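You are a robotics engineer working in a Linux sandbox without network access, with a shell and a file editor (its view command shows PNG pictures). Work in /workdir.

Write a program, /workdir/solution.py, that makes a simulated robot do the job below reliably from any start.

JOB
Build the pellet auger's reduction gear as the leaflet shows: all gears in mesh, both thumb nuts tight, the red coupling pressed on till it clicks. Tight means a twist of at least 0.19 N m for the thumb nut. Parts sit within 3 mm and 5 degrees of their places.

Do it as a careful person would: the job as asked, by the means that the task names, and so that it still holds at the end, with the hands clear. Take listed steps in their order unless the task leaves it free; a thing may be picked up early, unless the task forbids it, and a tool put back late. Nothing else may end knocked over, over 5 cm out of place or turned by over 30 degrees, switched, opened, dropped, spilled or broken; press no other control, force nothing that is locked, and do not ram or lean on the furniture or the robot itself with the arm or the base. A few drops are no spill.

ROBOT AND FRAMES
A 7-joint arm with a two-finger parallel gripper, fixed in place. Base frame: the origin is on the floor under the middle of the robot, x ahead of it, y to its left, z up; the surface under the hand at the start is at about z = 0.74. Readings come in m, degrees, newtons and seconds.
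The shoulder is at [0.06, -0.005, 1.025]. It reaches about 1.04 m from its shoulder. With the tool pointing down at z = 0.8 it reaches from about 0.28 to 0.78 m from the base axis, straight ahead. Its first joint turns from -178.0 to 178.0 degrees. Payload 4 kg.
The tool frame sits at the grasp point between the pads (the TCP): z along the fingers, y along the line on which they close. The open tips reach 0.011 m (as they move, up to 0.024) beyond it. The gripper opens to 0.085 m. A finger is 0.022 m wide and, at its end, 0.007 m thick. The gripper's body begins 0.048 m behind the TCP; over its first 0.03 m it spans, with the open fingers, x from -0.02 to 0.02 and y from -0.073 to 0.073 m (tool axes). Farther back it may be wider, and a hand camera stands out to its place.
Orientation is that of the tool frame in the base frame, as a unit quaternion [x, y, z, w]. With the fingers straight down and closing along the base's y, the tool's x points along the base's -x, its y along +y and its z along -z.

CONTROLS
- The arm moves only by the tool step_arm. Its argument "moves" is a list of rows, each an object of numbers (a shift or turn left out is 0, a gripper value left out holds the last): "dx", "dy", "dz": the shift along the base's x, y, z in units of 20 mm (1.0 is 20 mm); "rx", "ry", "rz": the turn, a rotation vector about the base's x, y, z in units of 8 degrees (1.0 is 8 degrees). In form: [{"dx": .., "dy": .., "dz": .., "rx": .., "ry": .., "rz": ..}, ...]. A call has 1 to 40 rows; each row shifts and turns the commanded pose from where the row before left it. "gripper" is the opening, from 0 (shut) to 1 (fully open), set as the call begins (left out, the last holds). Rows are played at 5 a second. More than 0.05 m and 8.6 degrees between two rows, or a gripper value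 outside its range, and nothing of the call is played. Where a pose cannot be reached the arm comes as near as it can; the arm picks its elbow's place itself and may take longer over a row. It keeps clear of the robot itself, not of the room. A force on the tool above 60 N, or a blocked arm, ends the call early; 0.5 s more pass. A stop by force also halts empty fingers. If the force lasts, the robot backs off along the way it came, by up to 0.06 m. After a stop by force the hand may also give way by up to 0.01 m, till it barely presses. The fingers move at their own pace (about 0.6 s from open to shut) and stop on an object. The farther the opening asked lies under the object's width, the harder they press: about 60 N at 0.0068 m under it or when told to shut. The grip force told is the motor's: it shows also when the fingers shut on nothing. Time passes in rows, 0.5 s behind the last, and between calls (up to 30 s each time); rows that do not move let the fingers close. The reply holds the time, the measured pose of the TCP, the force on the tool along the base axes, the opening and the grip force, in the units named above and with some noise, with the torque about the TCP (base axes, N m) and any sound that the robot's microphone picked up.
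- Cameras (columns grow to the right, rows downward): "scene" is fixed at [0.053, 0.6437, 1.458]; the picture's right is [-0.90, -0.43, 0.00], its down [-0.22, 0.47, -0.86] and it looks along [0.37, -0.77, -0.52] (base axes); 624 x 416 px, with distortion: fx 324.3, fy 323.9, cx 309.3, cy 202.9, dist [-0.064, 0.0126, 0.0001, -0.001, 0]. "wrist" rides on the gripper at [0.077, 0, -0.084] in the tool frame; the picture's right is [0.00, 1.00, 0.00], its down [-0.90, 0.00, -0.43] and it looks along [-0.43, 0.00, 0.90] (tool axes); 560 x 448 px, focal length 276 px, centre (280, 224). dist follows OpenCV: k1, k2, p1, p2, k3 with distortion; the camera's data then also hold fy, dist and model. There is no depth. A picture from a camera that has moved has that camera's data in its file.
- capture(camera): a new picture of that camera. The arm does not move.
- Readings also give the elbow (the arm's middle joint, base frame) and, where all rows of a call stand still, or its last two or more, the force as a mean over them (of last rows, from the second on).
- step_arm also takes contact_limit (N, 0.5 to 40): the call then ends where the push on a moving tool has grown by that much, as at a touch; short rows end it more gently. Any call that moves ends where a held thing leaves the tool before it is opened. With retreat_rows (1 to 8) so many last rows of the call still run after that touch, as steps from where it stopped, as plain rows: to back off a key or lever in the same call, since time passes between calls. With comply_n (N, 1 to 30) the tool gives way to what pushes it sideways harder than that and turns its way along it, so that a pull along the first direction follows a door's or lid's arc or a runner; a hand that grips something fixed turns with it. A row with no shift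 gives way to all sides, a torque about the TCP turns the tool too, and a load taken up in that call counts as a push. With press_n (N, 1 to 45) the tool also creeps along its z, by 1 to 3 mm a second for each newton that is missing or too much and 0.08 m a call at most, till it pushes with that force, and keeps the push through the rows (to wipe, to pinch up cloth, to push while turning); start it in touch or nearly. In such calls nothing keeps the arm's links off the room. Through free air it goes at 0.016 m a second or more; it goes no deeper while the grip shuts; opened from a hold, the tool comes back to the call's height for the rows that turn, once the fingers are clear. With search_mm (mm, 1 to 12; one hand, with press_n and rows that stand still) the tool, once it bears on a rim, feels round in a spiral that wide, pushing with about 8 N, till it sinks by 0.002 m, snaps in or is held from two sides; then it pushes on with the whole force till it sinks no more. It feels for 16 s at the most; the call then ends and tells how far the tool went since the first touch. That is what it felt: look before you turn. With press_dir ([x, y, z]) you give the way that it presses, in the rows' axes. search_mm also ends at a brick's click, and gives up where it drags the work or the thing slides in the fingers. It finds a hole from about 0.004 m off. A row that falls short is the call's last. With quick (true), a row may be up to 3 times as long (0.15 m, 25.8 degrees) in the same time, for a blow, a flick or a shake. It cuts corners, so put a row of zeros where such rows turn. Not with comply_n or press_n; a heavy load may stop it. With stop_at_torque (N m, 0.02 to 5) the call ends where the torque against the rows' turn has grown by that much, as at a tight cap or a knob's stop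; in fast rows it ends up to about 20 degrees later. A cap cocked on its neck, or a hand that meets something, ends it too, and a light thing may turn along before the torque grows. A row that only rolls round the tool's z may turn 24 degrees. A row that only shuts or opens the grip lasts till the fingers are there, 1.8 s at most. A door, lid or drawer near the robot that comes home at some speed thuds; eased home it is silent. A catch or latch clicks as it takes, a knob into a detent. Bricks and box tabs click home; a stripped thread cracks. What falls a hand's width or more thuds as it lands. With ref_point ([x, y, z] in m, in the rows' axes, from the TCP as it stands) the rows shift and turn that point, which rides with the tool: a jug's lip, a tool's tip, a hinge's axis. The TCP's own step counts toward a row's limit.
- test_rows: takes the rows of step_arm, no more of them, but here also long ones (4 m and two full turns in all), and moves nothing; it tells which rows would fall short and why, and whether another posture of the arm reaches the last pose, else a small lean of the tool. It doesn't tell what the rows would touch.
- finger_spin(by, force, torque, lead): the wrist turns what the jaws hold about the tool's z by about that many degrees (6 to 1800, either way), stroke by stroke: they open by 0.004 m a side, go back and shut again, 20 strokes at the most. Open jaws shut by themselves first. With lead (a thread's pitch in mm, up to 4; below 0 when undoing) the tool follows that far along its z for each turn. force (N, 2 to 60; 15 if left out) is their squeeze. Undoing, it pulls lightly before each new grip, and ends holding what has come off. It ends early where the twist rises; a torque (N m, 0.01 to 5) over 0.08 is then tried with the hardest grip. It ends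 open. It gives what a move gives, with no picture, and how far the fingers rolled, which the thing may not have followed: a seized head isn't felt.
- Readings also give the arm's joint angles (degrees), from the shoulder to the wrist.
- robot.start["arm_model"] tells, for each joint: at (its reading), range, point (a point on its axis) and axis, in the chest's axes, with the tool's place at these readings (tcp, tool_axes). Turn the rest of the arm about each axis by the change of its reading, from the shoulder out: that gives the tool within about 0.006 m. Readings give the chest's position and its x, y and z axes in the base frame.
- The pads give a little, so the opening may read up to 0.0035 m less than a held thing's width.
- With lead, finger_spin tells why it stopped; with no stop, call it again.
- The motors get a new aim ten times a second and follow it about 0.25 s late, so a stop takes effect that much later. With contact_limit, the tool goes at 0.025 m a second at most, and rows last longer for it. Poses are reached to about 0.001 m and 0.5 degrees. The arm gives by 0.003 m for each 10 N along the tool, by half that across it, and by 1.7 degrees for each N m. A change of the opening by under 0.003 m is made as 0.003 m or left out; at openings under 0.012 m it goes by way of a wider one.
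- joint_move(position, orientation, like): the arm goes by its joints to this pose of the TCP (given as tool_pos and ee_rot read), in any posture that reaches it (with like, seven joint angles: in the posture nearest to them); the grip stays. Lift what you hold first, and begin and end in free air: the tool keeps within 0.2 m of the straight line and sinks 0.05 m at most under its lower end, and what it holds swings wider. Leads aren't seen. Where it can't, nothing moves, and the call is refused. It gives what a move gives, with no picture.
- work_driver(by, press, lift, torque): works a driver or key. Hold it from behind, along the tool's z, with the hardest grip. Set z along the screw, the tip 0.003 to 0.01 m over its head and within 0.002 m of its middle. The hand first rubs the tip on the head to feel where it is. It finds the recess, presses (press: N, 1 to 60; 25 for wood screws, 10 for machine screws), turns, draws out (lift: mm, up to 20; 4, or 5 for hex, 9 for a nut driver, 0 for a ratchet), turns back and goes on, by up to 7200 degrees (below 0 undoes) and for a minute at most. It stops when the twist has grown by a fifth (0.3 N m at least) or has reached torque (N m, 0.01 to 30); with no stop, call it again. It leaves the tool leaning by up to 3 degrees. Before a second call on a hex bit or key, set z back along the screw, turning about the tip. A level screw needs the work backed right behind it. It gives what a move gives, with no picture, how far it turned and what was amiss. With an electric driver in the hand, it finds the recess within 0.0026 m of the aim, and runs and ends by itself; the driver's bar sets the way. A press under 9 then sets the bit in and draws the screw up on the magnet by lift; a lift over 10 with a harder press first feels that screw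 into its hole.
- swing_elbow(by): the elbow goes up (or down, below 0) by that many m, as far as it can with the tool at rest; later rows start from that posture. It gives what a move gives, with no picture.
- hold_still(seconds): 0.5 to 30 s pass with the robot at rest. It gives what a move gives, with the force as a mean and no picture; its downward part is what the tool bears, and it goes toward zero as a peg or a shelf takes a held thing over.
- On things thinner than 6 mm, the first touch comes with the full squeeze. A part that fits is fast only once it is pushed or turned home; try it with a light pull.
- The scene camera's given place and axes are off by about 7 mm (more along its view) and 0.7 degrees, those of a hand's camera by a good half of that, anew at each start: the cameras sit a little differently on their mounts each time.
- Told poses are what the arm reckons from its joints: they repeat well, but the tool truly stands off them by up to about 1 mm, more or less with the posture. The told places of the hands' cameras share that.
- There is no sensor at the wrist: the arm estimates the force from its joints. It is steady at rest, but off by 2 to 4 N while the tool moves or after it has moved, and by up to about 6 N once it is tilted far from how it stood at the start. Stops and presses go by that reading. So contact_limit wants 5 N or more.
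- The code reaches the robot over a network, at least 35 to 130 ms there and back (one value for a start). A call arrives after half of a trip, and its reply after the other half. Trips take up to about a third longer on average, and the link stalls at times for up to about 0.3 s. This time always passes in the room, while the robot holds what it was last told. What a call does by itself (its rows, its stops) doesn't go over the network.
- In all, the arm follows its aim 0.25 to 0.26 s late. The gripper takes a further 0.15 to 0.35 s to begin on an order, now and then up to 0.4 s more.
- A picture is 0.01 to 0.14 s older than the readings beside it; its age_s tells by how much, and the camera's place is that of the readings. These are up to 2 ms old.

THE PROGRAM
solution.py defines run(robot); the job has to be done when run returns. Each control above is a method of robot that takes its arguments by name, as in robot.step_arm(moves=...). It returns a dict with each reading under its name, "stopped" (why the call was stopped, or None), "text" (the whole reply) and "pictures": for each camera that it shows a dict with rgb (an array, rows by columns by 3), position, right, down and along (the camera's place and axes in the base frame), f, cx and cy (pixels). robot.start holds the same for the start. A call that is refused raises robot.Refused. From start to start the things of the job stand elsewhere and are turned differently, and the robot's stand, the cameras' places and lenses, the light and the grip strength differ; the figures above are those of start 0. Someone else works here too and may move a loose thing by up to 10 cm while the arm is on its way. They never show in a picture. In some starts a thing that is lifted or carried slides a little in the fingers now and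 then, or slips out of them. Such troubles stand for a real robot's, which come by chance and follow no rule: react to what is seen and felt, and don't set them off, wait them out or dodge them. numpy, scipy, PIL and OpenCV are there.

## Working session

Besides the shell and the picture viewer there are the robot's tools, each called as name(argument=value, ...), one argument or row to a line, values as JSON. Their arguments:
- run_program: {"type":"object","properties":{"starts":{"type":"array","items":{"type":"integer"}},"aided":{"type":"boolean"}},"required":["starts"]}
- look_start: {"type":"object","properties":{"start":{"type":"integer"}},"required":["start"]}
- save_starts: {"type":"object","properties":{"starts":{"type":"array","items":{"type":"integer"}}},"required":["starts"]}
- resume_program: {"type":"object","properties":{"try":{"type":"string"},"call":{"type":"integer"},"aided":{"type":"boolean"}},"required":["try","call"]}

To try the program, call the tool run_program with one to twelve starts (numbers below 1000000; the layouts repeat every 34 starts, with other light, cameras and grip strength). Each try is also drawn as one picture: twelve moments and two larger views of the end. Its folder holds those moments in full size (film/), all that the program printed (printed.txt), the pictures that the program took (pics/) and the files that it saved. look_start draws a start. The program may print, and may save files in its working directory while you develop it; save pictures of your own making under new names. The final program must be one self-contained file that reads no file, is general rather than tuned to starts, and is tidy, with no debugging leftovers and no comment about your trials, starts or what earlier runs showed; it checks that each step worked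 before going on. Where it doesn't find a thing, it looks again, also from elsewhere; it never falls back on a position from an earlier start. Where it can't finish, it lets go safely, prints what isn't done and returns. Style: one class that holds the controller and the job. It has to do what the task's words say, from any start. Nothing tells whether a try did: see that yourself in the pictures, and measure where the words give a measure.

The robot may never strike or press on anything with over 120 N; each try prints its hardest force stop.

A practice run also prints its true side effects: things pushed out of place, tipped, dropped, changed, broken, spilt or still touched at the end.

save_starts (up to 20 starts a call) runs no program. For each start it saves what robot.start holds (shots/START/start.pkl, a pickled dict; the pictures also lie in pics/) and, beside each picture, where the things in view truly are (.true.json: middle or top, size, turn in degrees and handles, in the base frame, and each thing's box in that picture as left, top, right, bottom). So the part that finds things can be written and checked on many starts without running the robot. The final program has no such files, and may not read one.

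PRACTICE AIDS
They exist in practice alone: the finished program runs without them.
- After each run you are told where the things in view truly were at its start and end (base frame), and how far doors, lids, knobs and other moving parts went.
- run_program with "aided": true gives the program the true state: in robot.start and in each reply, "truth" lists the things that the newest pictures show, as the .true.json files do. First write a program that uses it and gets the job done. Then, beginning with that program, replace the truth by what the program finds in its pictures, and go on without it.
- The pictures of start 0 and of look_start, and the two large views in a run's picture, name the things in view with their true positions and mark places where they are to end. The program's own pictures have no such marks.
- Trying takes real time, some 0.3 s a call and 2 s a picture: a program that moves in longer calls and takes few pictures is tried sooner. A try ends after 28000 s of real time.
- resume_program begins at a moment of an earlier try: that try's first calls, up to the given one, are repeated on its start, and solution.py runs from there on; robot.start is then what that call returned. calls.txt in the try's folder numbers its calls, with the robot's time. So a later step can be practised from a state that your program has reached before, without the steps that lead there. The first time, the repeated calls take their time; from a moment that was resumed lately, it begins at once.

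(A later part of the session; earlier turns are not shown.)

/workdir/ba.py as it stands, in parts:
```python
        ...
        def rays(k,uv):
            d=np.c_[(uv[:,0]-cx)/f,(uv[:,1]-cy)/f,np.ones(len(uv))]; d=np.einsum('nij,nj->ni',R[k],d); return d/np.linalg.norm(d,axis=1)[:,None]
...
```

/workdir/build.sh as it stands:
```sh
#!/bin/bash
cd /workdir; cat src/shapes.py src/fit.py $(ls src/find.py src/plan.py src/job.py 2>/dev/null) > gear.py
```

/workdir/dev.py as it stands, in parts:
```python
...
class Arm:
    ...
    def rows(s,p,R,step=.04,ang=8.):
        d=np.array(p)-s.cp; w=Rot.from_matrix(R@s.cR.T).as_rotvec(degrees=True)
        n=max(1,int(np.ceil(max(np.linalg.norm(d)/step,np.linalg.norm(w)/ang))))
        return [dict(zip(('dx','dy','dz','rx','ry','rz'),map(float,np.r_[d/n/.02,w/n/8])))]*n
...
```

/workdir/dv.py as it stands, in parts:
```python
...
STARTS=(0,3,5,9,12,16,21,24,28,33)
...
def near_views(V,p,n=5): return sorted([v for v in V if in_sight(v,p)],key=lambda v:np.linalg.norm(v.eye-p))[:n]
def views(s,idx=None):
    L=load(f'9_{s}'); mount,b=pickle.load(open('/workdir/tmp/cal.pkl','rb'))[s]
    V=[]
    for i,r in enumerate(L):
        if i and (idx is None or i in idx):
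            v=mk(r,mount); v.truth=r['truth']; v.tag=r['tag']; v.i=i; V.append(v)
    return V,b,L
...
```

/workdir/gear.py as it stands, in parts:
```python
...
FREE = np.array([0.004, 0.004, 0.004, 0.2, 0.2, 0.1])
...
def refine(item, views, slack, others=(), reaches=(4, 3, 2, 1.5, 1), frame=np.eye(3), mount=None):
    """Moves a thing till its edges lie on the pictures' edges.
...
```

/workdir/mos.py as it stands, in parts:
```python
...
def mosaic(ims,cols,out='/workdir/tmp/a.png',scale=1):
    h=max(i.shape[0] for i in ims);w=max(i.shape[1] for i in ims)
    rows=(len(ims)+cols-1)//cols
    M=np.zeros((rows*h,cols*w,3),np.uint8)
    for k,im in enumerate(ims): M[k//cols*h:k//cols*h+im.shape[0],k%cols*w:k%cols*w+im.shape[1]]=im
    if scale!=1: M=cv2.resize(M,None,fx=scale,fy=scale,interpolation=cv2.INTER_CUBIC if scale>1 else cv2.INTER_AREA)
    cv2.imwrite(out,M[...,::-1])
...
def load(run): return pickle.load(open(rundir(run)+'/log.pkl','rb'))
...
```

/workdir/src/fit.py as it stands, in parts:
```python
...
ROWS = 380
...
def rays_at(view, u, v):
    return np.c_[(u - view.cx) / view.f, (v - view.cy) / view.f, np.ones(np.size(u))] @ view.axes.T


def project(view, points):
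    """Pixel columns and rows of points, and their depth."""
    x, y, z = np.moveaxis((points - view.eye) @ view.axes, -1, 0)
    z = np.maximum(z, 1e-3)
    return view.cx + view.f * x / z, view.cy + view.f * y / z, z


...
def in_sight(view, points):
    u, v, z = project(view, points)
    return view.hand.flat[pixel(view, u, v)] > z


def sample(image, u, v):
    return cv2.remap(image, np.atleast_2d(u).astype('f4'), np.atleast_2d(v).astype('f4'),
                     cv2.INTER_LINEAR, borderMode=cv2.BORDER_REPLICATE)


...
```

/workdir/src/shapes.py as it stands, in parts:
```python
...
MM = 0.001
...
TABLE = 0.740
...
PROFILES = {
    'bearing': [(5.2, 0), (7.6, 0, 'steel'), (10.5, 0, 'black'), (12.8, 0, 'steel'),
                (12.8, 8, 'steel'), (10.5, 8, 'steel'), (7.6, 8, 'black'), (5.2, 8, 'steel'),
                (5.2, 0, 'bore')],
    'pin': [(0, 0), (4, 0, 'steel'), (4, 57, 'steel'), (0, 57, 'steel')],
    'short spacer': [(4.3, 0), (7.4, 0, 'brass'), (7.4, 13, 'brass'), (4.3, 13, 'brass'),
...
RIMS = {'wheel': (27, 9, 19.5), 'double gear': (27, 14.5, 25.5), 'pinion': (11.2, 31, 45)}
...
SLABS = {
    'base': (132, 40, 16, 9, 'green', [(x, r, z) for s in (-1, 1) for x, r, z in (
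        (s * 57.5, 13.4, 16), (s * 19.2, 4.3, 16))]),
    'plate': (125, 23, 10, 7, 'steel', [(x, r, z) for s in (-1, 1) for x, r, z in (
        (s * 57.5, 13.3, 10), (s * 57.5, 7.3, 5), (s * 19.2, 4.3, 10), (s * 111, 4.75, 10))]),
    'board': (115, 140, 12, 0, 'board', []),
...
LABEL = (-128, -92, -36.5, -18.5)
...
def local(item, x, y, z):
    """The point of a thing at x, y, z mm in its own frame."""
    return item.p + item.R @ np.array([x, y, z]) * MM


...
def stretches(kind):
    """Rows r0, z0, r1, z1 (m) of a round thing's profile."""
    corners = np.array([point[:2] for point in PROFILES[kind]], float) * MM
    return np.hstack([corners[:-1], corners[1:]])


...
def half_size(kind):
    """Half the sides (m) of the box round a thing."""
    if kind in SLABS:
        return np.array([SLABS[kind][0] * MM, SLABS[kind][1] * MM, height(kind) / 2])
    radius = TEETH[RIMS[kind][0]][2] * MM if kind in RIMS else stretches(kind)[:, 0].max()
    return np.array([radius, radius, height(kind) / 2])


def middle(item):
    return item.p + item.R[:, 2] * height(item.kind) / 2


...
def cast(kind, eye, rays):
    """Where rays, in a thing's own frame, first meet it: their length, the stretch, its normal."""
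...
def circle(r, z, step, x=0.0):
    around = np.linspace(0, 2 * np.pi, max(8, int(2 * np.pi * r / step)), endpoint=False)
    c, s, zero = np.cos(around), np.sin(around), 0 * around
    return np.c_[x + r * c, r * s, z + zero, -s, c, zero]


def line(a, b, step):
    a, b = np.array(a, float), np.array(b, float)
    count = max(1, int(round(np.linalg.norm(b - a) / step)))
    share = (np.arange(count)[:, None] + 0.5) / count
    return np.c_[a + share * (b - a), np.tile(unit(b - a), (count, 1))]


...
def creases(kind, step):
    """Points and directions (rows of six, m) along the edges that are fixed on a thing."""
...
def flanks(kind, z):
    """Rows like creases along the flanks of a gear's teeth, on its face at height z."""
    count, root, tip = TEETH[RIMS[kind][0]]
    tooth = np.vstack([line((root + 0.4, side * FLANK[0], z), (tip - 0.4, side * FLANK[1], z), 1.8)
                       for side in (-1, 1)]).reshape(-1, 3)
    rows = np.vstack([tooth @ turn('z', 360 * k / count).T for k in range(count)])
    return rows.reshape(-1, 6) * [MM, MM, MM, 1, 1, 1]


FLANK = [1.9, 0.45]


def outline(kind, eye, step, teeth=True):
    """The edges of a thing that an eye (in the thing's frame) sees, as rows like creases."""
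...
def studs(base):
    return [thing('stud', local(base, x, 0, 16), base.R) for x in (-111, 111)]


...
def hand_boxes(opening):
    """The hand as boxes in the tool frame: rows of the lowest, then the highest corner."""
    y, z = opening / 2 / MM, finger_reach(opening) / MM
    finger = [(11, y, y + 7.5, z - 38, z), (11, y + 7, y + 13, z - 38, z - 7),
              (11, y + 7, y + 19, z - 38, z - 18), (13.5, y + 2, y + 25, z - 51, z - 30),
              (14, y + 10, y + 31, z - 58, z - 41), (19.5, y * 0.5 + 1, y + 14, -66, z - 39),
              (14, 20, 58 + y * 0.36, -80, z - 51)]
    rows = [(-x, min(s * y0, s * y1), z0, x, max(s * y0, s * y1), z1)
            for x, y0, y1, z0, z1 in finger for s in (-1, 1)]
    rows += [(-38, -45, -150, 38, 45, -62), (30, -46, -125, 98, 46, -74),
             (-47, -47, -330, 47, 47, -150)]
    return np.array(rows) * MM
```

View /workdir/tmp/a.png

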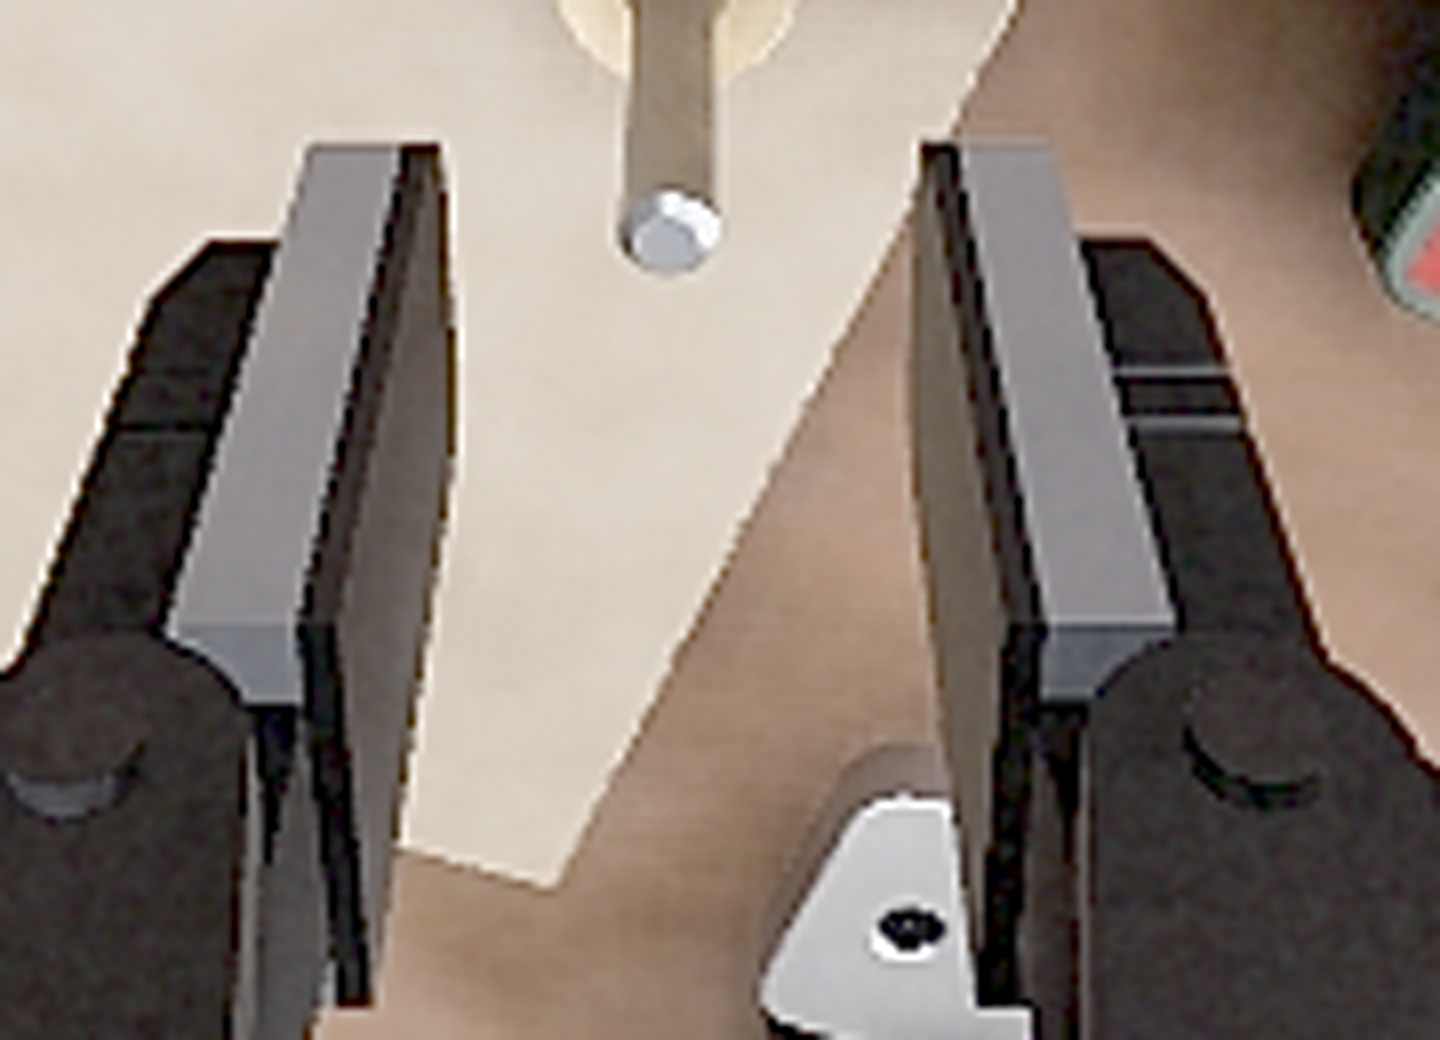

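```bash
cd /workdir; python3 - <<'E'
s=open('src/shapes.py').read()
a=s.index("    finger = [(11, y"); b=s.index("    rows = [(-x,")
s=s[:a]+"""    finger = [(11, y, y + 7, z - 40, z), (8.5, y + 7, y + 13, z - 50, z - 9),
              (13.5, y + 5, y + 32, z - 60, z - 45), (19.5, y / 2, y + 12, -66, z - 47),
              (14, 20, 58 + y * 0.36, -80, z - 55)]
"""+s[b:]
open('src/shapes.py','w').write(s)
E
./build.sh; python3 t_label.py | grep -v "^[0-9]* \[" ; cat > t_flank.py <<'E'
from dv import *
import gear,copy
items=pickle.load(open('tmp/items.pkl','rb')); C=[]
for s in (3,5,12,24,28,33):
    V,b,L=views(s)
    for it in items[s]:
        if it.kind in RIMS:
            vs=near_views(V,middle(it),3)
            if np.linalg.norm(vs[0].eye-it.p)<.27: C.append((it,vs))
print(len(C))
def ev():
    flanks.cache_clear(); creases.cache_clear(); stretches.cache_clear(); r={}
    for it,vs in C: r.setdefault(it.kind,[]).append(refine(copy.copy(it),vs,FREE/3,reaches=(1.5,1)).match)
    return {k:round(np.mean(v),3) for k,v in r.items()}
for f0 in (1.5,1.8,2.1,2.4):
    for f1 in (.3,.5,.8):
        gear.FLANK[:]=f0,f1; print(f0,f1,ev())
E
python3 t_flank.py
```

```text
0 bearing 50 51.6 0.51 [-0.2   0.19 -0.  ]
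0 double gear 42 42.0 0.50 [0.22 0.38 1.02]
3 bearing 46 45.0 0.50 [-0.74 -0.9   1.19]
3 short spacer 90 88.6 0.49 [-0.58 -0.39  0.91]
5 bearing 44 48.4 0.54 [ 0.51 -0.94  0.83]
5 bearing 46 47.9 0.48 [ 0.48 -0.5   0.74]
5 wheel 21 20.7 0.67 [ 0.82 -0.55  0.61]
9 wheel 47 46.5 0.68 [0.52 0.63 1.18]
12 double gear 43 41.7 0.55 [-0.25  0.16  0.93]
12 wheel 47 46.8 0.68 [-0.19  0.14  0.6 ]
16 long spacer 90 90.1 0.50 [ 0.58 -0.27  0.13]
24 plate 17 18.1 0.66 [ 0.82 -0.47  1.29]
28 bearing 50 49.5 0.58 [-0.29  0.14  0.07]
28 bearing 38 40.2 0.60 [0.92 0.66 0.58]
28 wheel 21 20.5 0.67 [-0.06  0.28  0.63]
33 short spacer 90 91.3 0.63 [-0.87  0.33  0.22]
33 bearing 53 54.7 0.59 [-0.16 -0.21  0.63]
33 wheel 21 20.4 0.69 [-0.68  0.4   0.55]
15
1.5 0.3 {'double gear': np.float64(0.469), 'pinion': np.float64(0.495), 'wheel': np.float64(0.655)}
1.5 0.5 {'double gear': np.float64(0.488), 'pinion': np.float64(0.506), 'wheel': np.float64(0.672)}
1.5 0.8 {'double gear': np.float64(0.508), 'pinion': np.float64(0.509), 'wheel': np.float64(0.674)}
1.8 0.3 {'double gear': np.float64(0.491), 'pinion': np.float64(0.499), 'wheel': np.float64(0.666)}
1.8 0.5 {'double gear': np.float64(0.511), 'pinion': np.float64(0.503), 'wheel': np.float64(0.675)}
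1.8 0.8 {'double gear': np.float64(0.53), 'pinion': np.float64(0.498), 'wheel': np.float64(0.67)}
2.1 0.3 {'double gear': np.float64(0.517), 'pinion': np.float64(0.49), 'wheel': np.float64(0.667)}
2.1 0.5 {'double gear': np.float64(0.541), 'pinion': np.float64(0.485), 'wheel': np.float64(0.67)}
2.1 0.8 {'double gear': np.float64(0.565), 'pinion': np.float64(0.478), 'wheel': np.float64(0.66)}
2.4 0.3 {'double gear': np.float64(0.543), 'pinion': np.float64(0.474), 'wheel': np.float64(0.66)}
2.4 0.5 {'double gear': np.float64(0.564), 'pinion': np.float64(0.474), 'wheel': np.float64(0.655)}
2.4 0.8 {'double gear': np.float64(0.581), 'pinion': np.float64(0.455), 'wheel': np.float64(0.637)}
```

```bash
cd /workdir; python3 - <<'E'
s=open('src/shapes.py').read()
s=s.replace("""line((root + 0.4, side * FLANK[0], z), (tip - 0.4, side * FLANK[1], z), 1.8)""","""line((root + 0.4, side * 2.0, z), (tip - 0.4, side * 0.7, z), 1.8)""").replace("FLANK = [1.9, 0.45]\n\n\n","")
open('src/shapes.py','w').write(s)
E
./build.sh; python3 t_label.py >/dev/null; cat > t_pix.py <<'E'
from dv import *
from scipy.spatial import Delaunay
items=pickle.load(open('tmp/items.pkl','rb')); rng=np.random.default_rng(0); D={}; REF={}
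def feats(rgb):
    l=np.log(rgb.astype('f4')+16); return np.stack([l.mean(-1),l[...,0]-l[...,1],l[...,2]-l[...,1]],-1)
for s in STARTS:
    V,b,L=views(s); its=items[s]+studs(b); hull=Delaunay([local(i,x,y,0)[:2] for i in its for x,y in (((0,0),) if i.kind!='board' else product((-115,115),(-140,140)))])
    for v in V:
        vv,uu=np.mgrid[0:ROWS,0:560]; rays=rays_at(v,uu.ravel(),vv.ravel()); depth=v.hand.ravel().copy(); free=depth>1; lab=np.full(len(rays),'',object)
        t=(TABLE-v.eye[2])/np.minimum(rays[:,2],-1e-3); P=v.eye+rays*t[:,None]; m=hull.find_simplex(P[:,:2])>=0; lab[m]='table'; depth=np.where(free,t+.001,0)
        lab[~m&(np.hypot(P[:,0],P[:,1])<.66)]='around'
        for it in its:
            c=middle(it)+(np.array(list(product((-1,1),repeat=3)))*half_size(it.kind))@it.R.T; u,w,z=project(v,c)
            k=np.flatnonzero((uu.ravel()>u.min())&(uu.ravel()<u.max())&(vv.ravel()>w.min())&(vv.ravel()<w.max()))
            if not len(k): continue
            ln,st,n=cast(it.kind,(v.eye-it.p)@it.R,rays[k]@it.R); h=ln<depth[k]; k=k[h]
            mats=np.array([SLABS[it.kind][4]] if it.kind in SLABS else [p[2] for p in PROFILES[it.kind][1:]],object)
            if it.kind=='plate': mats[0]='plate'
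            name=mats[st[h]]+np.where(n[h]@it.R[2]>.6,'',' side').astype(object)
            if it.kind=='base':
                q=((v.eye+rays[k]*ln[h,None])-it.p)@it.R/MM; name[(q[:,0]>LABEL[0])&(q[:,0]<LABEL[1])&(q[:,1]>LABEL[2])&(q[:,1]<LABEL[3])&(q[:,2]>15)]='label'
            lab[k]=name; depth[k]=ln[h]
        F=feats(v.rgb).reshape(-1,3); lab[~free]=''
        REF[s,v.i]=[np.median(F[lab==n],0) if (lab==n).sum()>500 else np.full(3,np.nan) for n in('table','board')]+[np.median(F[free],0)]
        for n in set(lab)-{''}:
            k=np.flatnonzero(lab==n); k=rng.choice(k,min(len(k),1500 if n in('table','board','around') else 400),replace=False)
            D.setdefault(n,[]).append(np.c_[F[k],np.full(len(k),s),np.full(len(k),v.i)])
    R=np.array([REF[s,v.i] for v in V]); print(s,'table',np.nanmedian(R[:,0],0),np.nanstd(R[:,0],0),'board-table',np.nanmedian(R[:,1]-R[:,0],0),np.nanstd(R[:,1]-R[:,0],0),'board sd',np.nanstd(R[:,1],0),'all',np.median(R[:12,2],0))
D={k:np.vstack(v) for k,v in D.items()}; print({k:len(v) for k,v in D.items()}); pickle.dump((D,REF),open('tmp/pix.pkl','wb'))
E
time python3 t_pix.py
```

```text
0 table [ 4.77  0.31 -0.24] [0.06 0.02 0.02] board-table [ 0.46 -0.18  0.07] [0.08 0.02 0.02] board sd [0.05 0.01 0.01] all [ 4.81  0.29 -0.22]
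3 table [ 4.56  0.23 -0.26] [0.05 0.01 0.01] board-table [ 0.5  -0.16  0.05] [0.11 0.02 0.02] board sd [0.1  0.01 0.01] all [ 4.68  0.21 -0.23]
5 table [ 4.71  0.3  -0.25] [0.09 0.01 0.01] board-table [ 0.45 -0.15  0.05] [0.11 0.02 0.02] board sd [0.1  0.01 0.01] all [ 4.8   0.28 -0.24]
9 table [ 4.65  0.29 -0.26] [0.08 0.02 0.02] board-table [ 0.5  -0.16  0.06] [0.07 0.02 0.02] board sd [0.05 0.01 0.01] all [ 4.76  0.26 -0.23]
12 table [ 4.66  0.26 -0.17] [0.07 0.02 0.02] board-table [ 0.46 -0.15  0.04] [0.08 0.02 0.02] board sd [0.08 0.01 0.01] all [ 4.73  0.23 -0.15]
16 table [ 4.78  0.27 -0.21] [0.13 0.02 0.03] board-table [ 0.44 -0.18  0.08] [0.16 0.02 0.04] board sd [0.09 0.01 0.01] all [ 4.89  0.25 -0.19]
21 table [ 4.7   0.24 -0.23] [0.09 0.02 0.04] board-table [ 0.49 -0.17  0.08] [0.09 0.03 0.05] board sd [0.07 0.01 0.02] all [ 4.74  0.22 -0.21]
24 table [ 4.81  0.28 -0.26] [0.08 0.01 0.02] board-table [ 0.5  -0.15  0.05] [0.1  0.01 0.02] board sd [0.07 0.01 0.01] all [ 4.9   0.27 -0.25]
28 table [ 4.71  0.23 -0.24] [0.09 0.01 0.01] board-table [ 0.46 -0.15  0.05] [0.13 0.02 0.02] board sd [0.12 0.01 0.01] all [ 4.8   0.23 -0.24]
33 table [ 4.84  0.29 -0.25] [0.12 0.03 0.04] board-table [ 0.48 -0.18  0.1 ] [0.09 0.04 0.05] board sd [0.08 0.02 0.02] all [ 4.93  0.26 -0.22]
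{'plate': 72218, 'plate side': 58365, 'black': 71519, 'wood side': 76008, 'nylon side': 50306, 'green': 83840, 'brass': 60281, 'around': 377492, 'board side': 83326, 'brass side': 42975, 'label': 51020, 'green side': 58455, 'wood': 83889, 'bore': 2322, 'steel': 86439, 'table': 405000, 'board': 401929, 'black side': 55522, 'bore side': 48714, 'nylon': 69803, 'steel side': 94014, 'red side': 6538, 'red': 7351}
real	0m36.968s
user	1m4.040s
sys	0m0.402s
```

```bash
cd /workdir; cat > t_gmm.py <<'E'
from dv import *
D,REF=pickle.load(open('tmp/pix.pkl','rb'))
ref={s:np.median([REF[s,i][2] for i in range(1,13)],0) for s in STARTS}
X={k:v[:,:3]-np.array([ref[int(s)] for s in v[:,3]]) for k,v in D.items()}
pickle.dump(X,open('tmp/X.pkl','wb'))
ims=[]
for k in sorted(X):
    x=X[k]; a=np.histogram2d(-x[:,0],x[:,1],(150,150),((-1,2.2),(-.6,1.2)))[0]; b=np.histogram2d(-x[:,2],x[:,1],(150,150),((-.6,1.2),(-.6,1.2)))[0]
    im=np.hstack([a,b]); im=(255*np.log1p(im/len(x)*2e4)/8).clip(0,255).astype('u1'); im=cv2.applyColorMap(im,cv2.COLORMAP_INFERNO)[...,::-1].copy()
    for p in((50,47),(200,50)): cv2.drawMarker(im,p,(0,255,0),0,6)
    im=cv2.resize(im,None,fx=1.3,fy=1.3); cv2.putText(im,k,(150,180),0,.5,(255,255,255),1); im[:,-1]=255; im[-1]=255; ims.append(im)
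mosaic(ims,4)
E
python3 t_gmm.py
```

```text
(no output)
```

View /workdir/tmp/a.png

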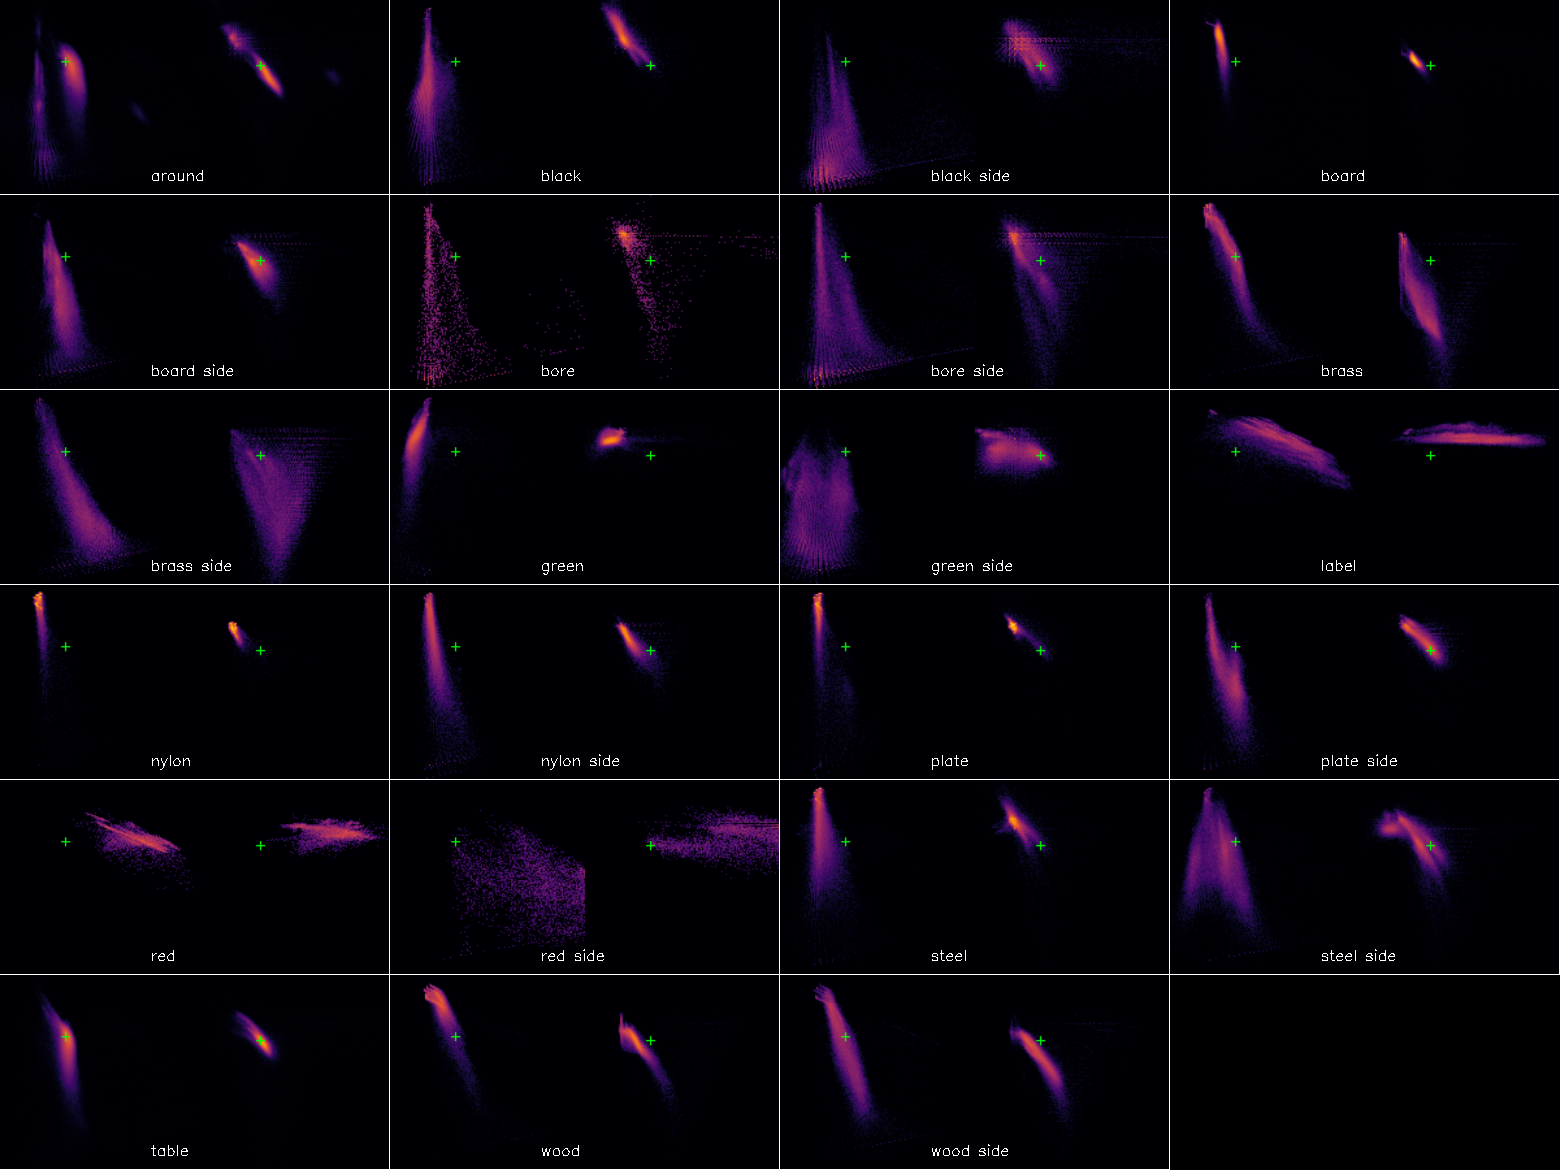

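```bash
cd /workdir; python3 - <<'E'
from dv import *
ims=[]
for s in (0,5,9,21,28,33):
    V,b,L=views(s,range(1,13))
    org=np.array([.45,.15,.74]); x,y=np.meshgrid(np.arange(-.7,.7,.0028),np.arange(.95,-.95,-.0028)); P=org+np.stack([x,y,0*x],-1); S=np.zeros(P.shape); N=np.zeros(x.shape)
    for v in V:
        u,w,z=project(v,P); m=in_sight(v,P); S+=sample(v.rgb,u,w)*m[...,None]; N+=m
    im=(S/np.maximum(N,1)[...,None]).astype('u1'); cv2.circle(im,(int(.25/.0028),int(1.1/.0028)),5,(0,255,0),-1); cv2.putText(im,str(s),(5,20),0,.6,(255,255,255),1); ims.append(im)
mosaic(ims,3)
E
```

```text
(no output)
```

View /workdir/tmp/a.png

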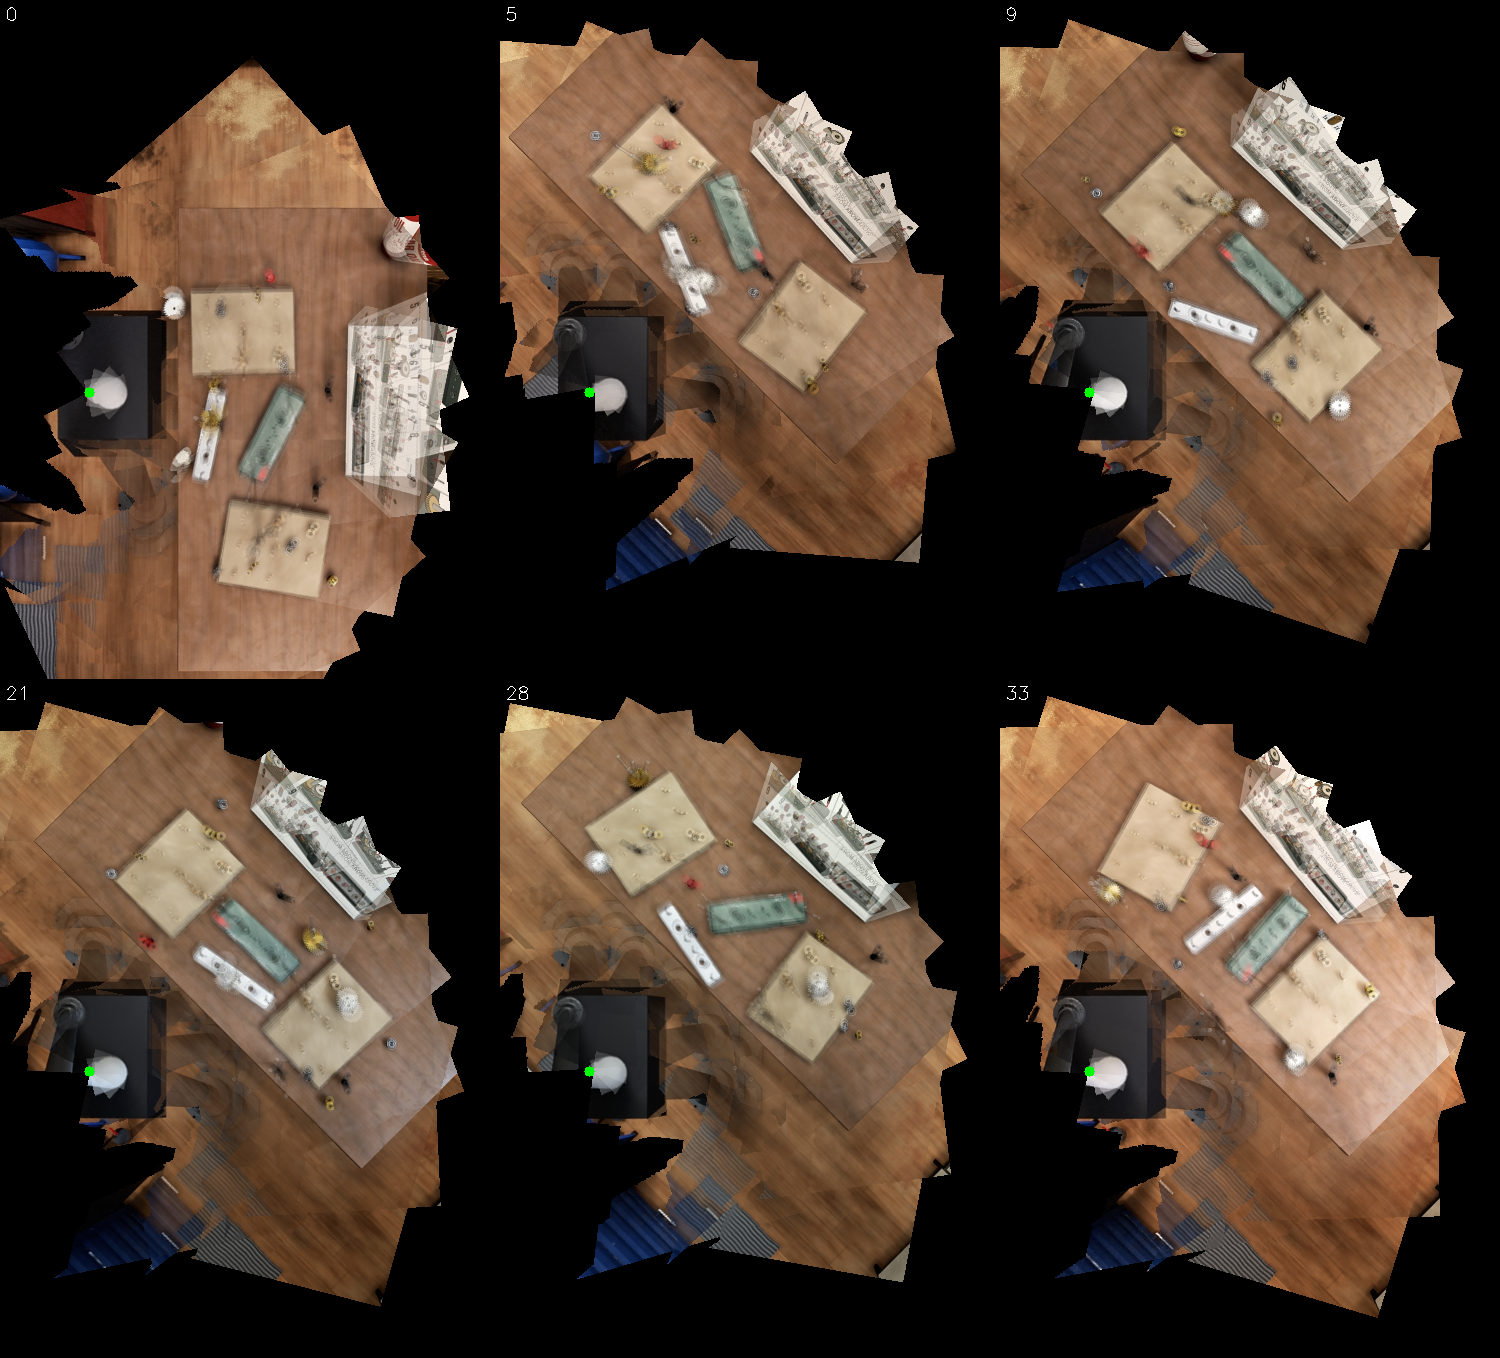

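```bash
cd /workdir; cat > t_gmm2.py <<'E'
import numpy as np,pickle
X=pickle.load(open('tmp/X.pkl','rb')); rng=np.random.default_rng(0)
def conv(x): return np.c_[x[:,0],x[:,1]-x[:,2],-(x[:,1]+x[:,2])/2]
def pick(*parts):
    return np.vstack([conv(X[k])[rng.choice(len(X[k]),n)] for k,n in parts])
floor=conv(X['around']); floor=floor[(floor[:,1]>-.2)&(floor[:,1]<.5)&(abs(floor[:,2])<.15)]
C={'table':(np.vstack([pick(('table',20000)),floor[rng.choice(len(floor),3000)]]),5),
 'board':(pick(('board',20000)),3),'board side':(pick(('board side',20000)),2),
 'green':(pick(('green',20000)),3),'green side':(pick(('green side',20000)),2),
 'steel':(pick(('steel',12000),('plate',8000)),4),'steel side':(pick(('steel side',16000),('plate side',4000)),4),
 'brass':(pick(('brass',20000)),4),'brass side':(pick(('brass side',20000)),4),
 'nylon':(pick(('nylon',20000)),2),'nylon side':(pick(('nylon side',20000)),3),
 'black':(pick(('black',20000)),3),'black side':(pick(('black side',20000)),3),
 'red':(pick(('red',12000),('label',6000)),3),'red side':(pick(('red side',20000)),3),
 'wood':(pick(('wood',20000)),3),'wood side':(pick(('wood side',20000)),3),
 'bore':(pick(('bore side',20000)),3)}
MIN=np.array([.1,.04,.018])
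def em(x,k):
    best=None
    for rep in range(4):
        mu=x[rng.choice(len(x),k)]; sd=np.tile(x.std(0),(k,1)); w=np.ones(k)/k
        for it in range(50):
            p=w*np.exp(-.5*(((x[:,None]-mu)/sd)**2).sum(2))/sd.prod(1)/15.75; t=p.sum(1)+.003; r=p/t[:,None]
            n=r.sum(0)+1e-6; w=n/n.sum(); mu=r.T@x/n[:,None]; sd=np.sqrt(np.maximum(r.T@x**2/n[:,None]-mu**2,0)+MIN**2/2); sd=np.maximum(sd,MIN)
        ll=np.log(t).mean()
        if best is None or ll>best[0]: best=ll,w,mu,sd
    return best
out='COLOURS = {\n'
for k,(x,n) in C.items():
    ll,w,mu,sd=em(x[::3],n); rows=[tuple(int(round(v*100)) for v in (w[i],*mu[i],*sd[i])) for i in np.argsort(-w)]
    pre=f"    '{k}': ["; lines=[', '.join(map(str,rows[i:i+2])) for i in range(0,len(rows),2)]
    out+=pre+(',\n'+' '*len(pre)).join(lines)+'],\n'
print(out+'}'); open('tmp/colours.txt','w').write(out+'}\n')
E
python3 t_gmm2.py
```

```text
COLOURS = {
    'table': [(77, -8, 4, 0, 16, 7, 2), (11, -48, 6, 0, 25, 9, 2),
              (6, -25, 23, 2, 20, 9, 2), (5, 17, -23, -2, 23, 11, 3),
              (2, -110, 17, 0, 29, 13, 4)],
    'board': [(84, 40, -19, 5, 12, 5, 2), (14, 12, -13, 5, 17, 5, 2),
              (1, -31, -8, 5, 25, 10, 2)],
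    'board side': [(53, -31, -11, 3, 34, 11, 2), (47, -101, 7, 4, 34, 13, 4)],
    'green': [(66, 18, -51, 12, 16, 5, 2), (25, 43, -47, 7, 16, 5, 3),
              (9, -40, -53, 14, 36, 7, 3)],
    'green side': [(63, -103, -42, 15, 53, 15, 6), (37, -91, -8, 2, 45, 11, 4)],
    'steel': [(67, 62, -46, 1, 18, 5, 2), (24, -1, -41, 1, 26, 11, 2),
              (5, -54, -16, 1, 52, 18, 5), (4, -60, -55, -2, 28, 13, 2)],
    'steel side': [(31, -72, -3, 0, 32, 17, 4), (29, -14, -6, 5, 27, 13, 3),
                   (26, 6, -41, 1, 39, 9, 3), (15, -46, -53, 11, 33, 8, 3)],
    'brass': [(35, 17, 35, 25, 24, 12, 5), (27, -24, 64, 30, 33, 13, 4),
              (23, 53, -1, 18, 17, 13, 5), (15, 73, -39, 5, 12, 8, 3)],
    'brass side': [(33, -30, 15, 11, 46, 24, 9), (28, -94, 86, 27, 28, 19, 9),
                   (27, -124, 60, 6, 21, 21, 7), (13, -161, 36, -14, 16, 21, 10)],
    'nylon': [(92, 73, -45, 2, 11, 5, 2), (8, 24, -33, 4, 33, 6, 2)],
    'nylon side': [(56, 48, -40, 3, 23, 6, 2), (34, -17, -26, 5, 29, 8, 2),
                   (10, -107, -6, 5, 43, 17, 4)],
    'black': [(56, -24, -48, 0, 42, 8, 2), (27, -62, -68, -4, 23, 9, 2),
              (16, -98, -38, -2, 57, 24, 4)],
    'black side': [(37, -95, -15, 0, 47, 20, 4), (36, -182, -37, 0, 16, 10, 5),
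                   (28, -158, -18, -4, 25, 24, 7)],
    'red': [(40, 6, 45, -35, 13, 11, 5), (37, -7, 70, -46, 13, 10, 5),
            (23, 28, 13, -23, 14, 12, 6)],
    'red side': [(46, -89, 117, -66, 27, 14, 7), (41, -70, 69, -43, 41, 18, 10),
                 (13, -57, 24, -12, 36, 16, 7)],
    'wood': [(50, 63, -23, 7, 11, 9, 2), (43, 44, -6, 8, 15, 8, 2),
             (7, -9, 18, 9, 27, 14, 3)],
    'wood side': [(43, 33, -9, 7, 24, 10, 2), (36, -21, 15, 7, 27, 11, 2),
                  (22, -76, 44, 10, 28, 12, 3)],
    'bore': [(41, -34, -38, 2, 65, 11, 3), (39, -106, 16, 6, 57, 31, 14),
             (20, -194, -42, 0, 13, 11, 5)],
}
```

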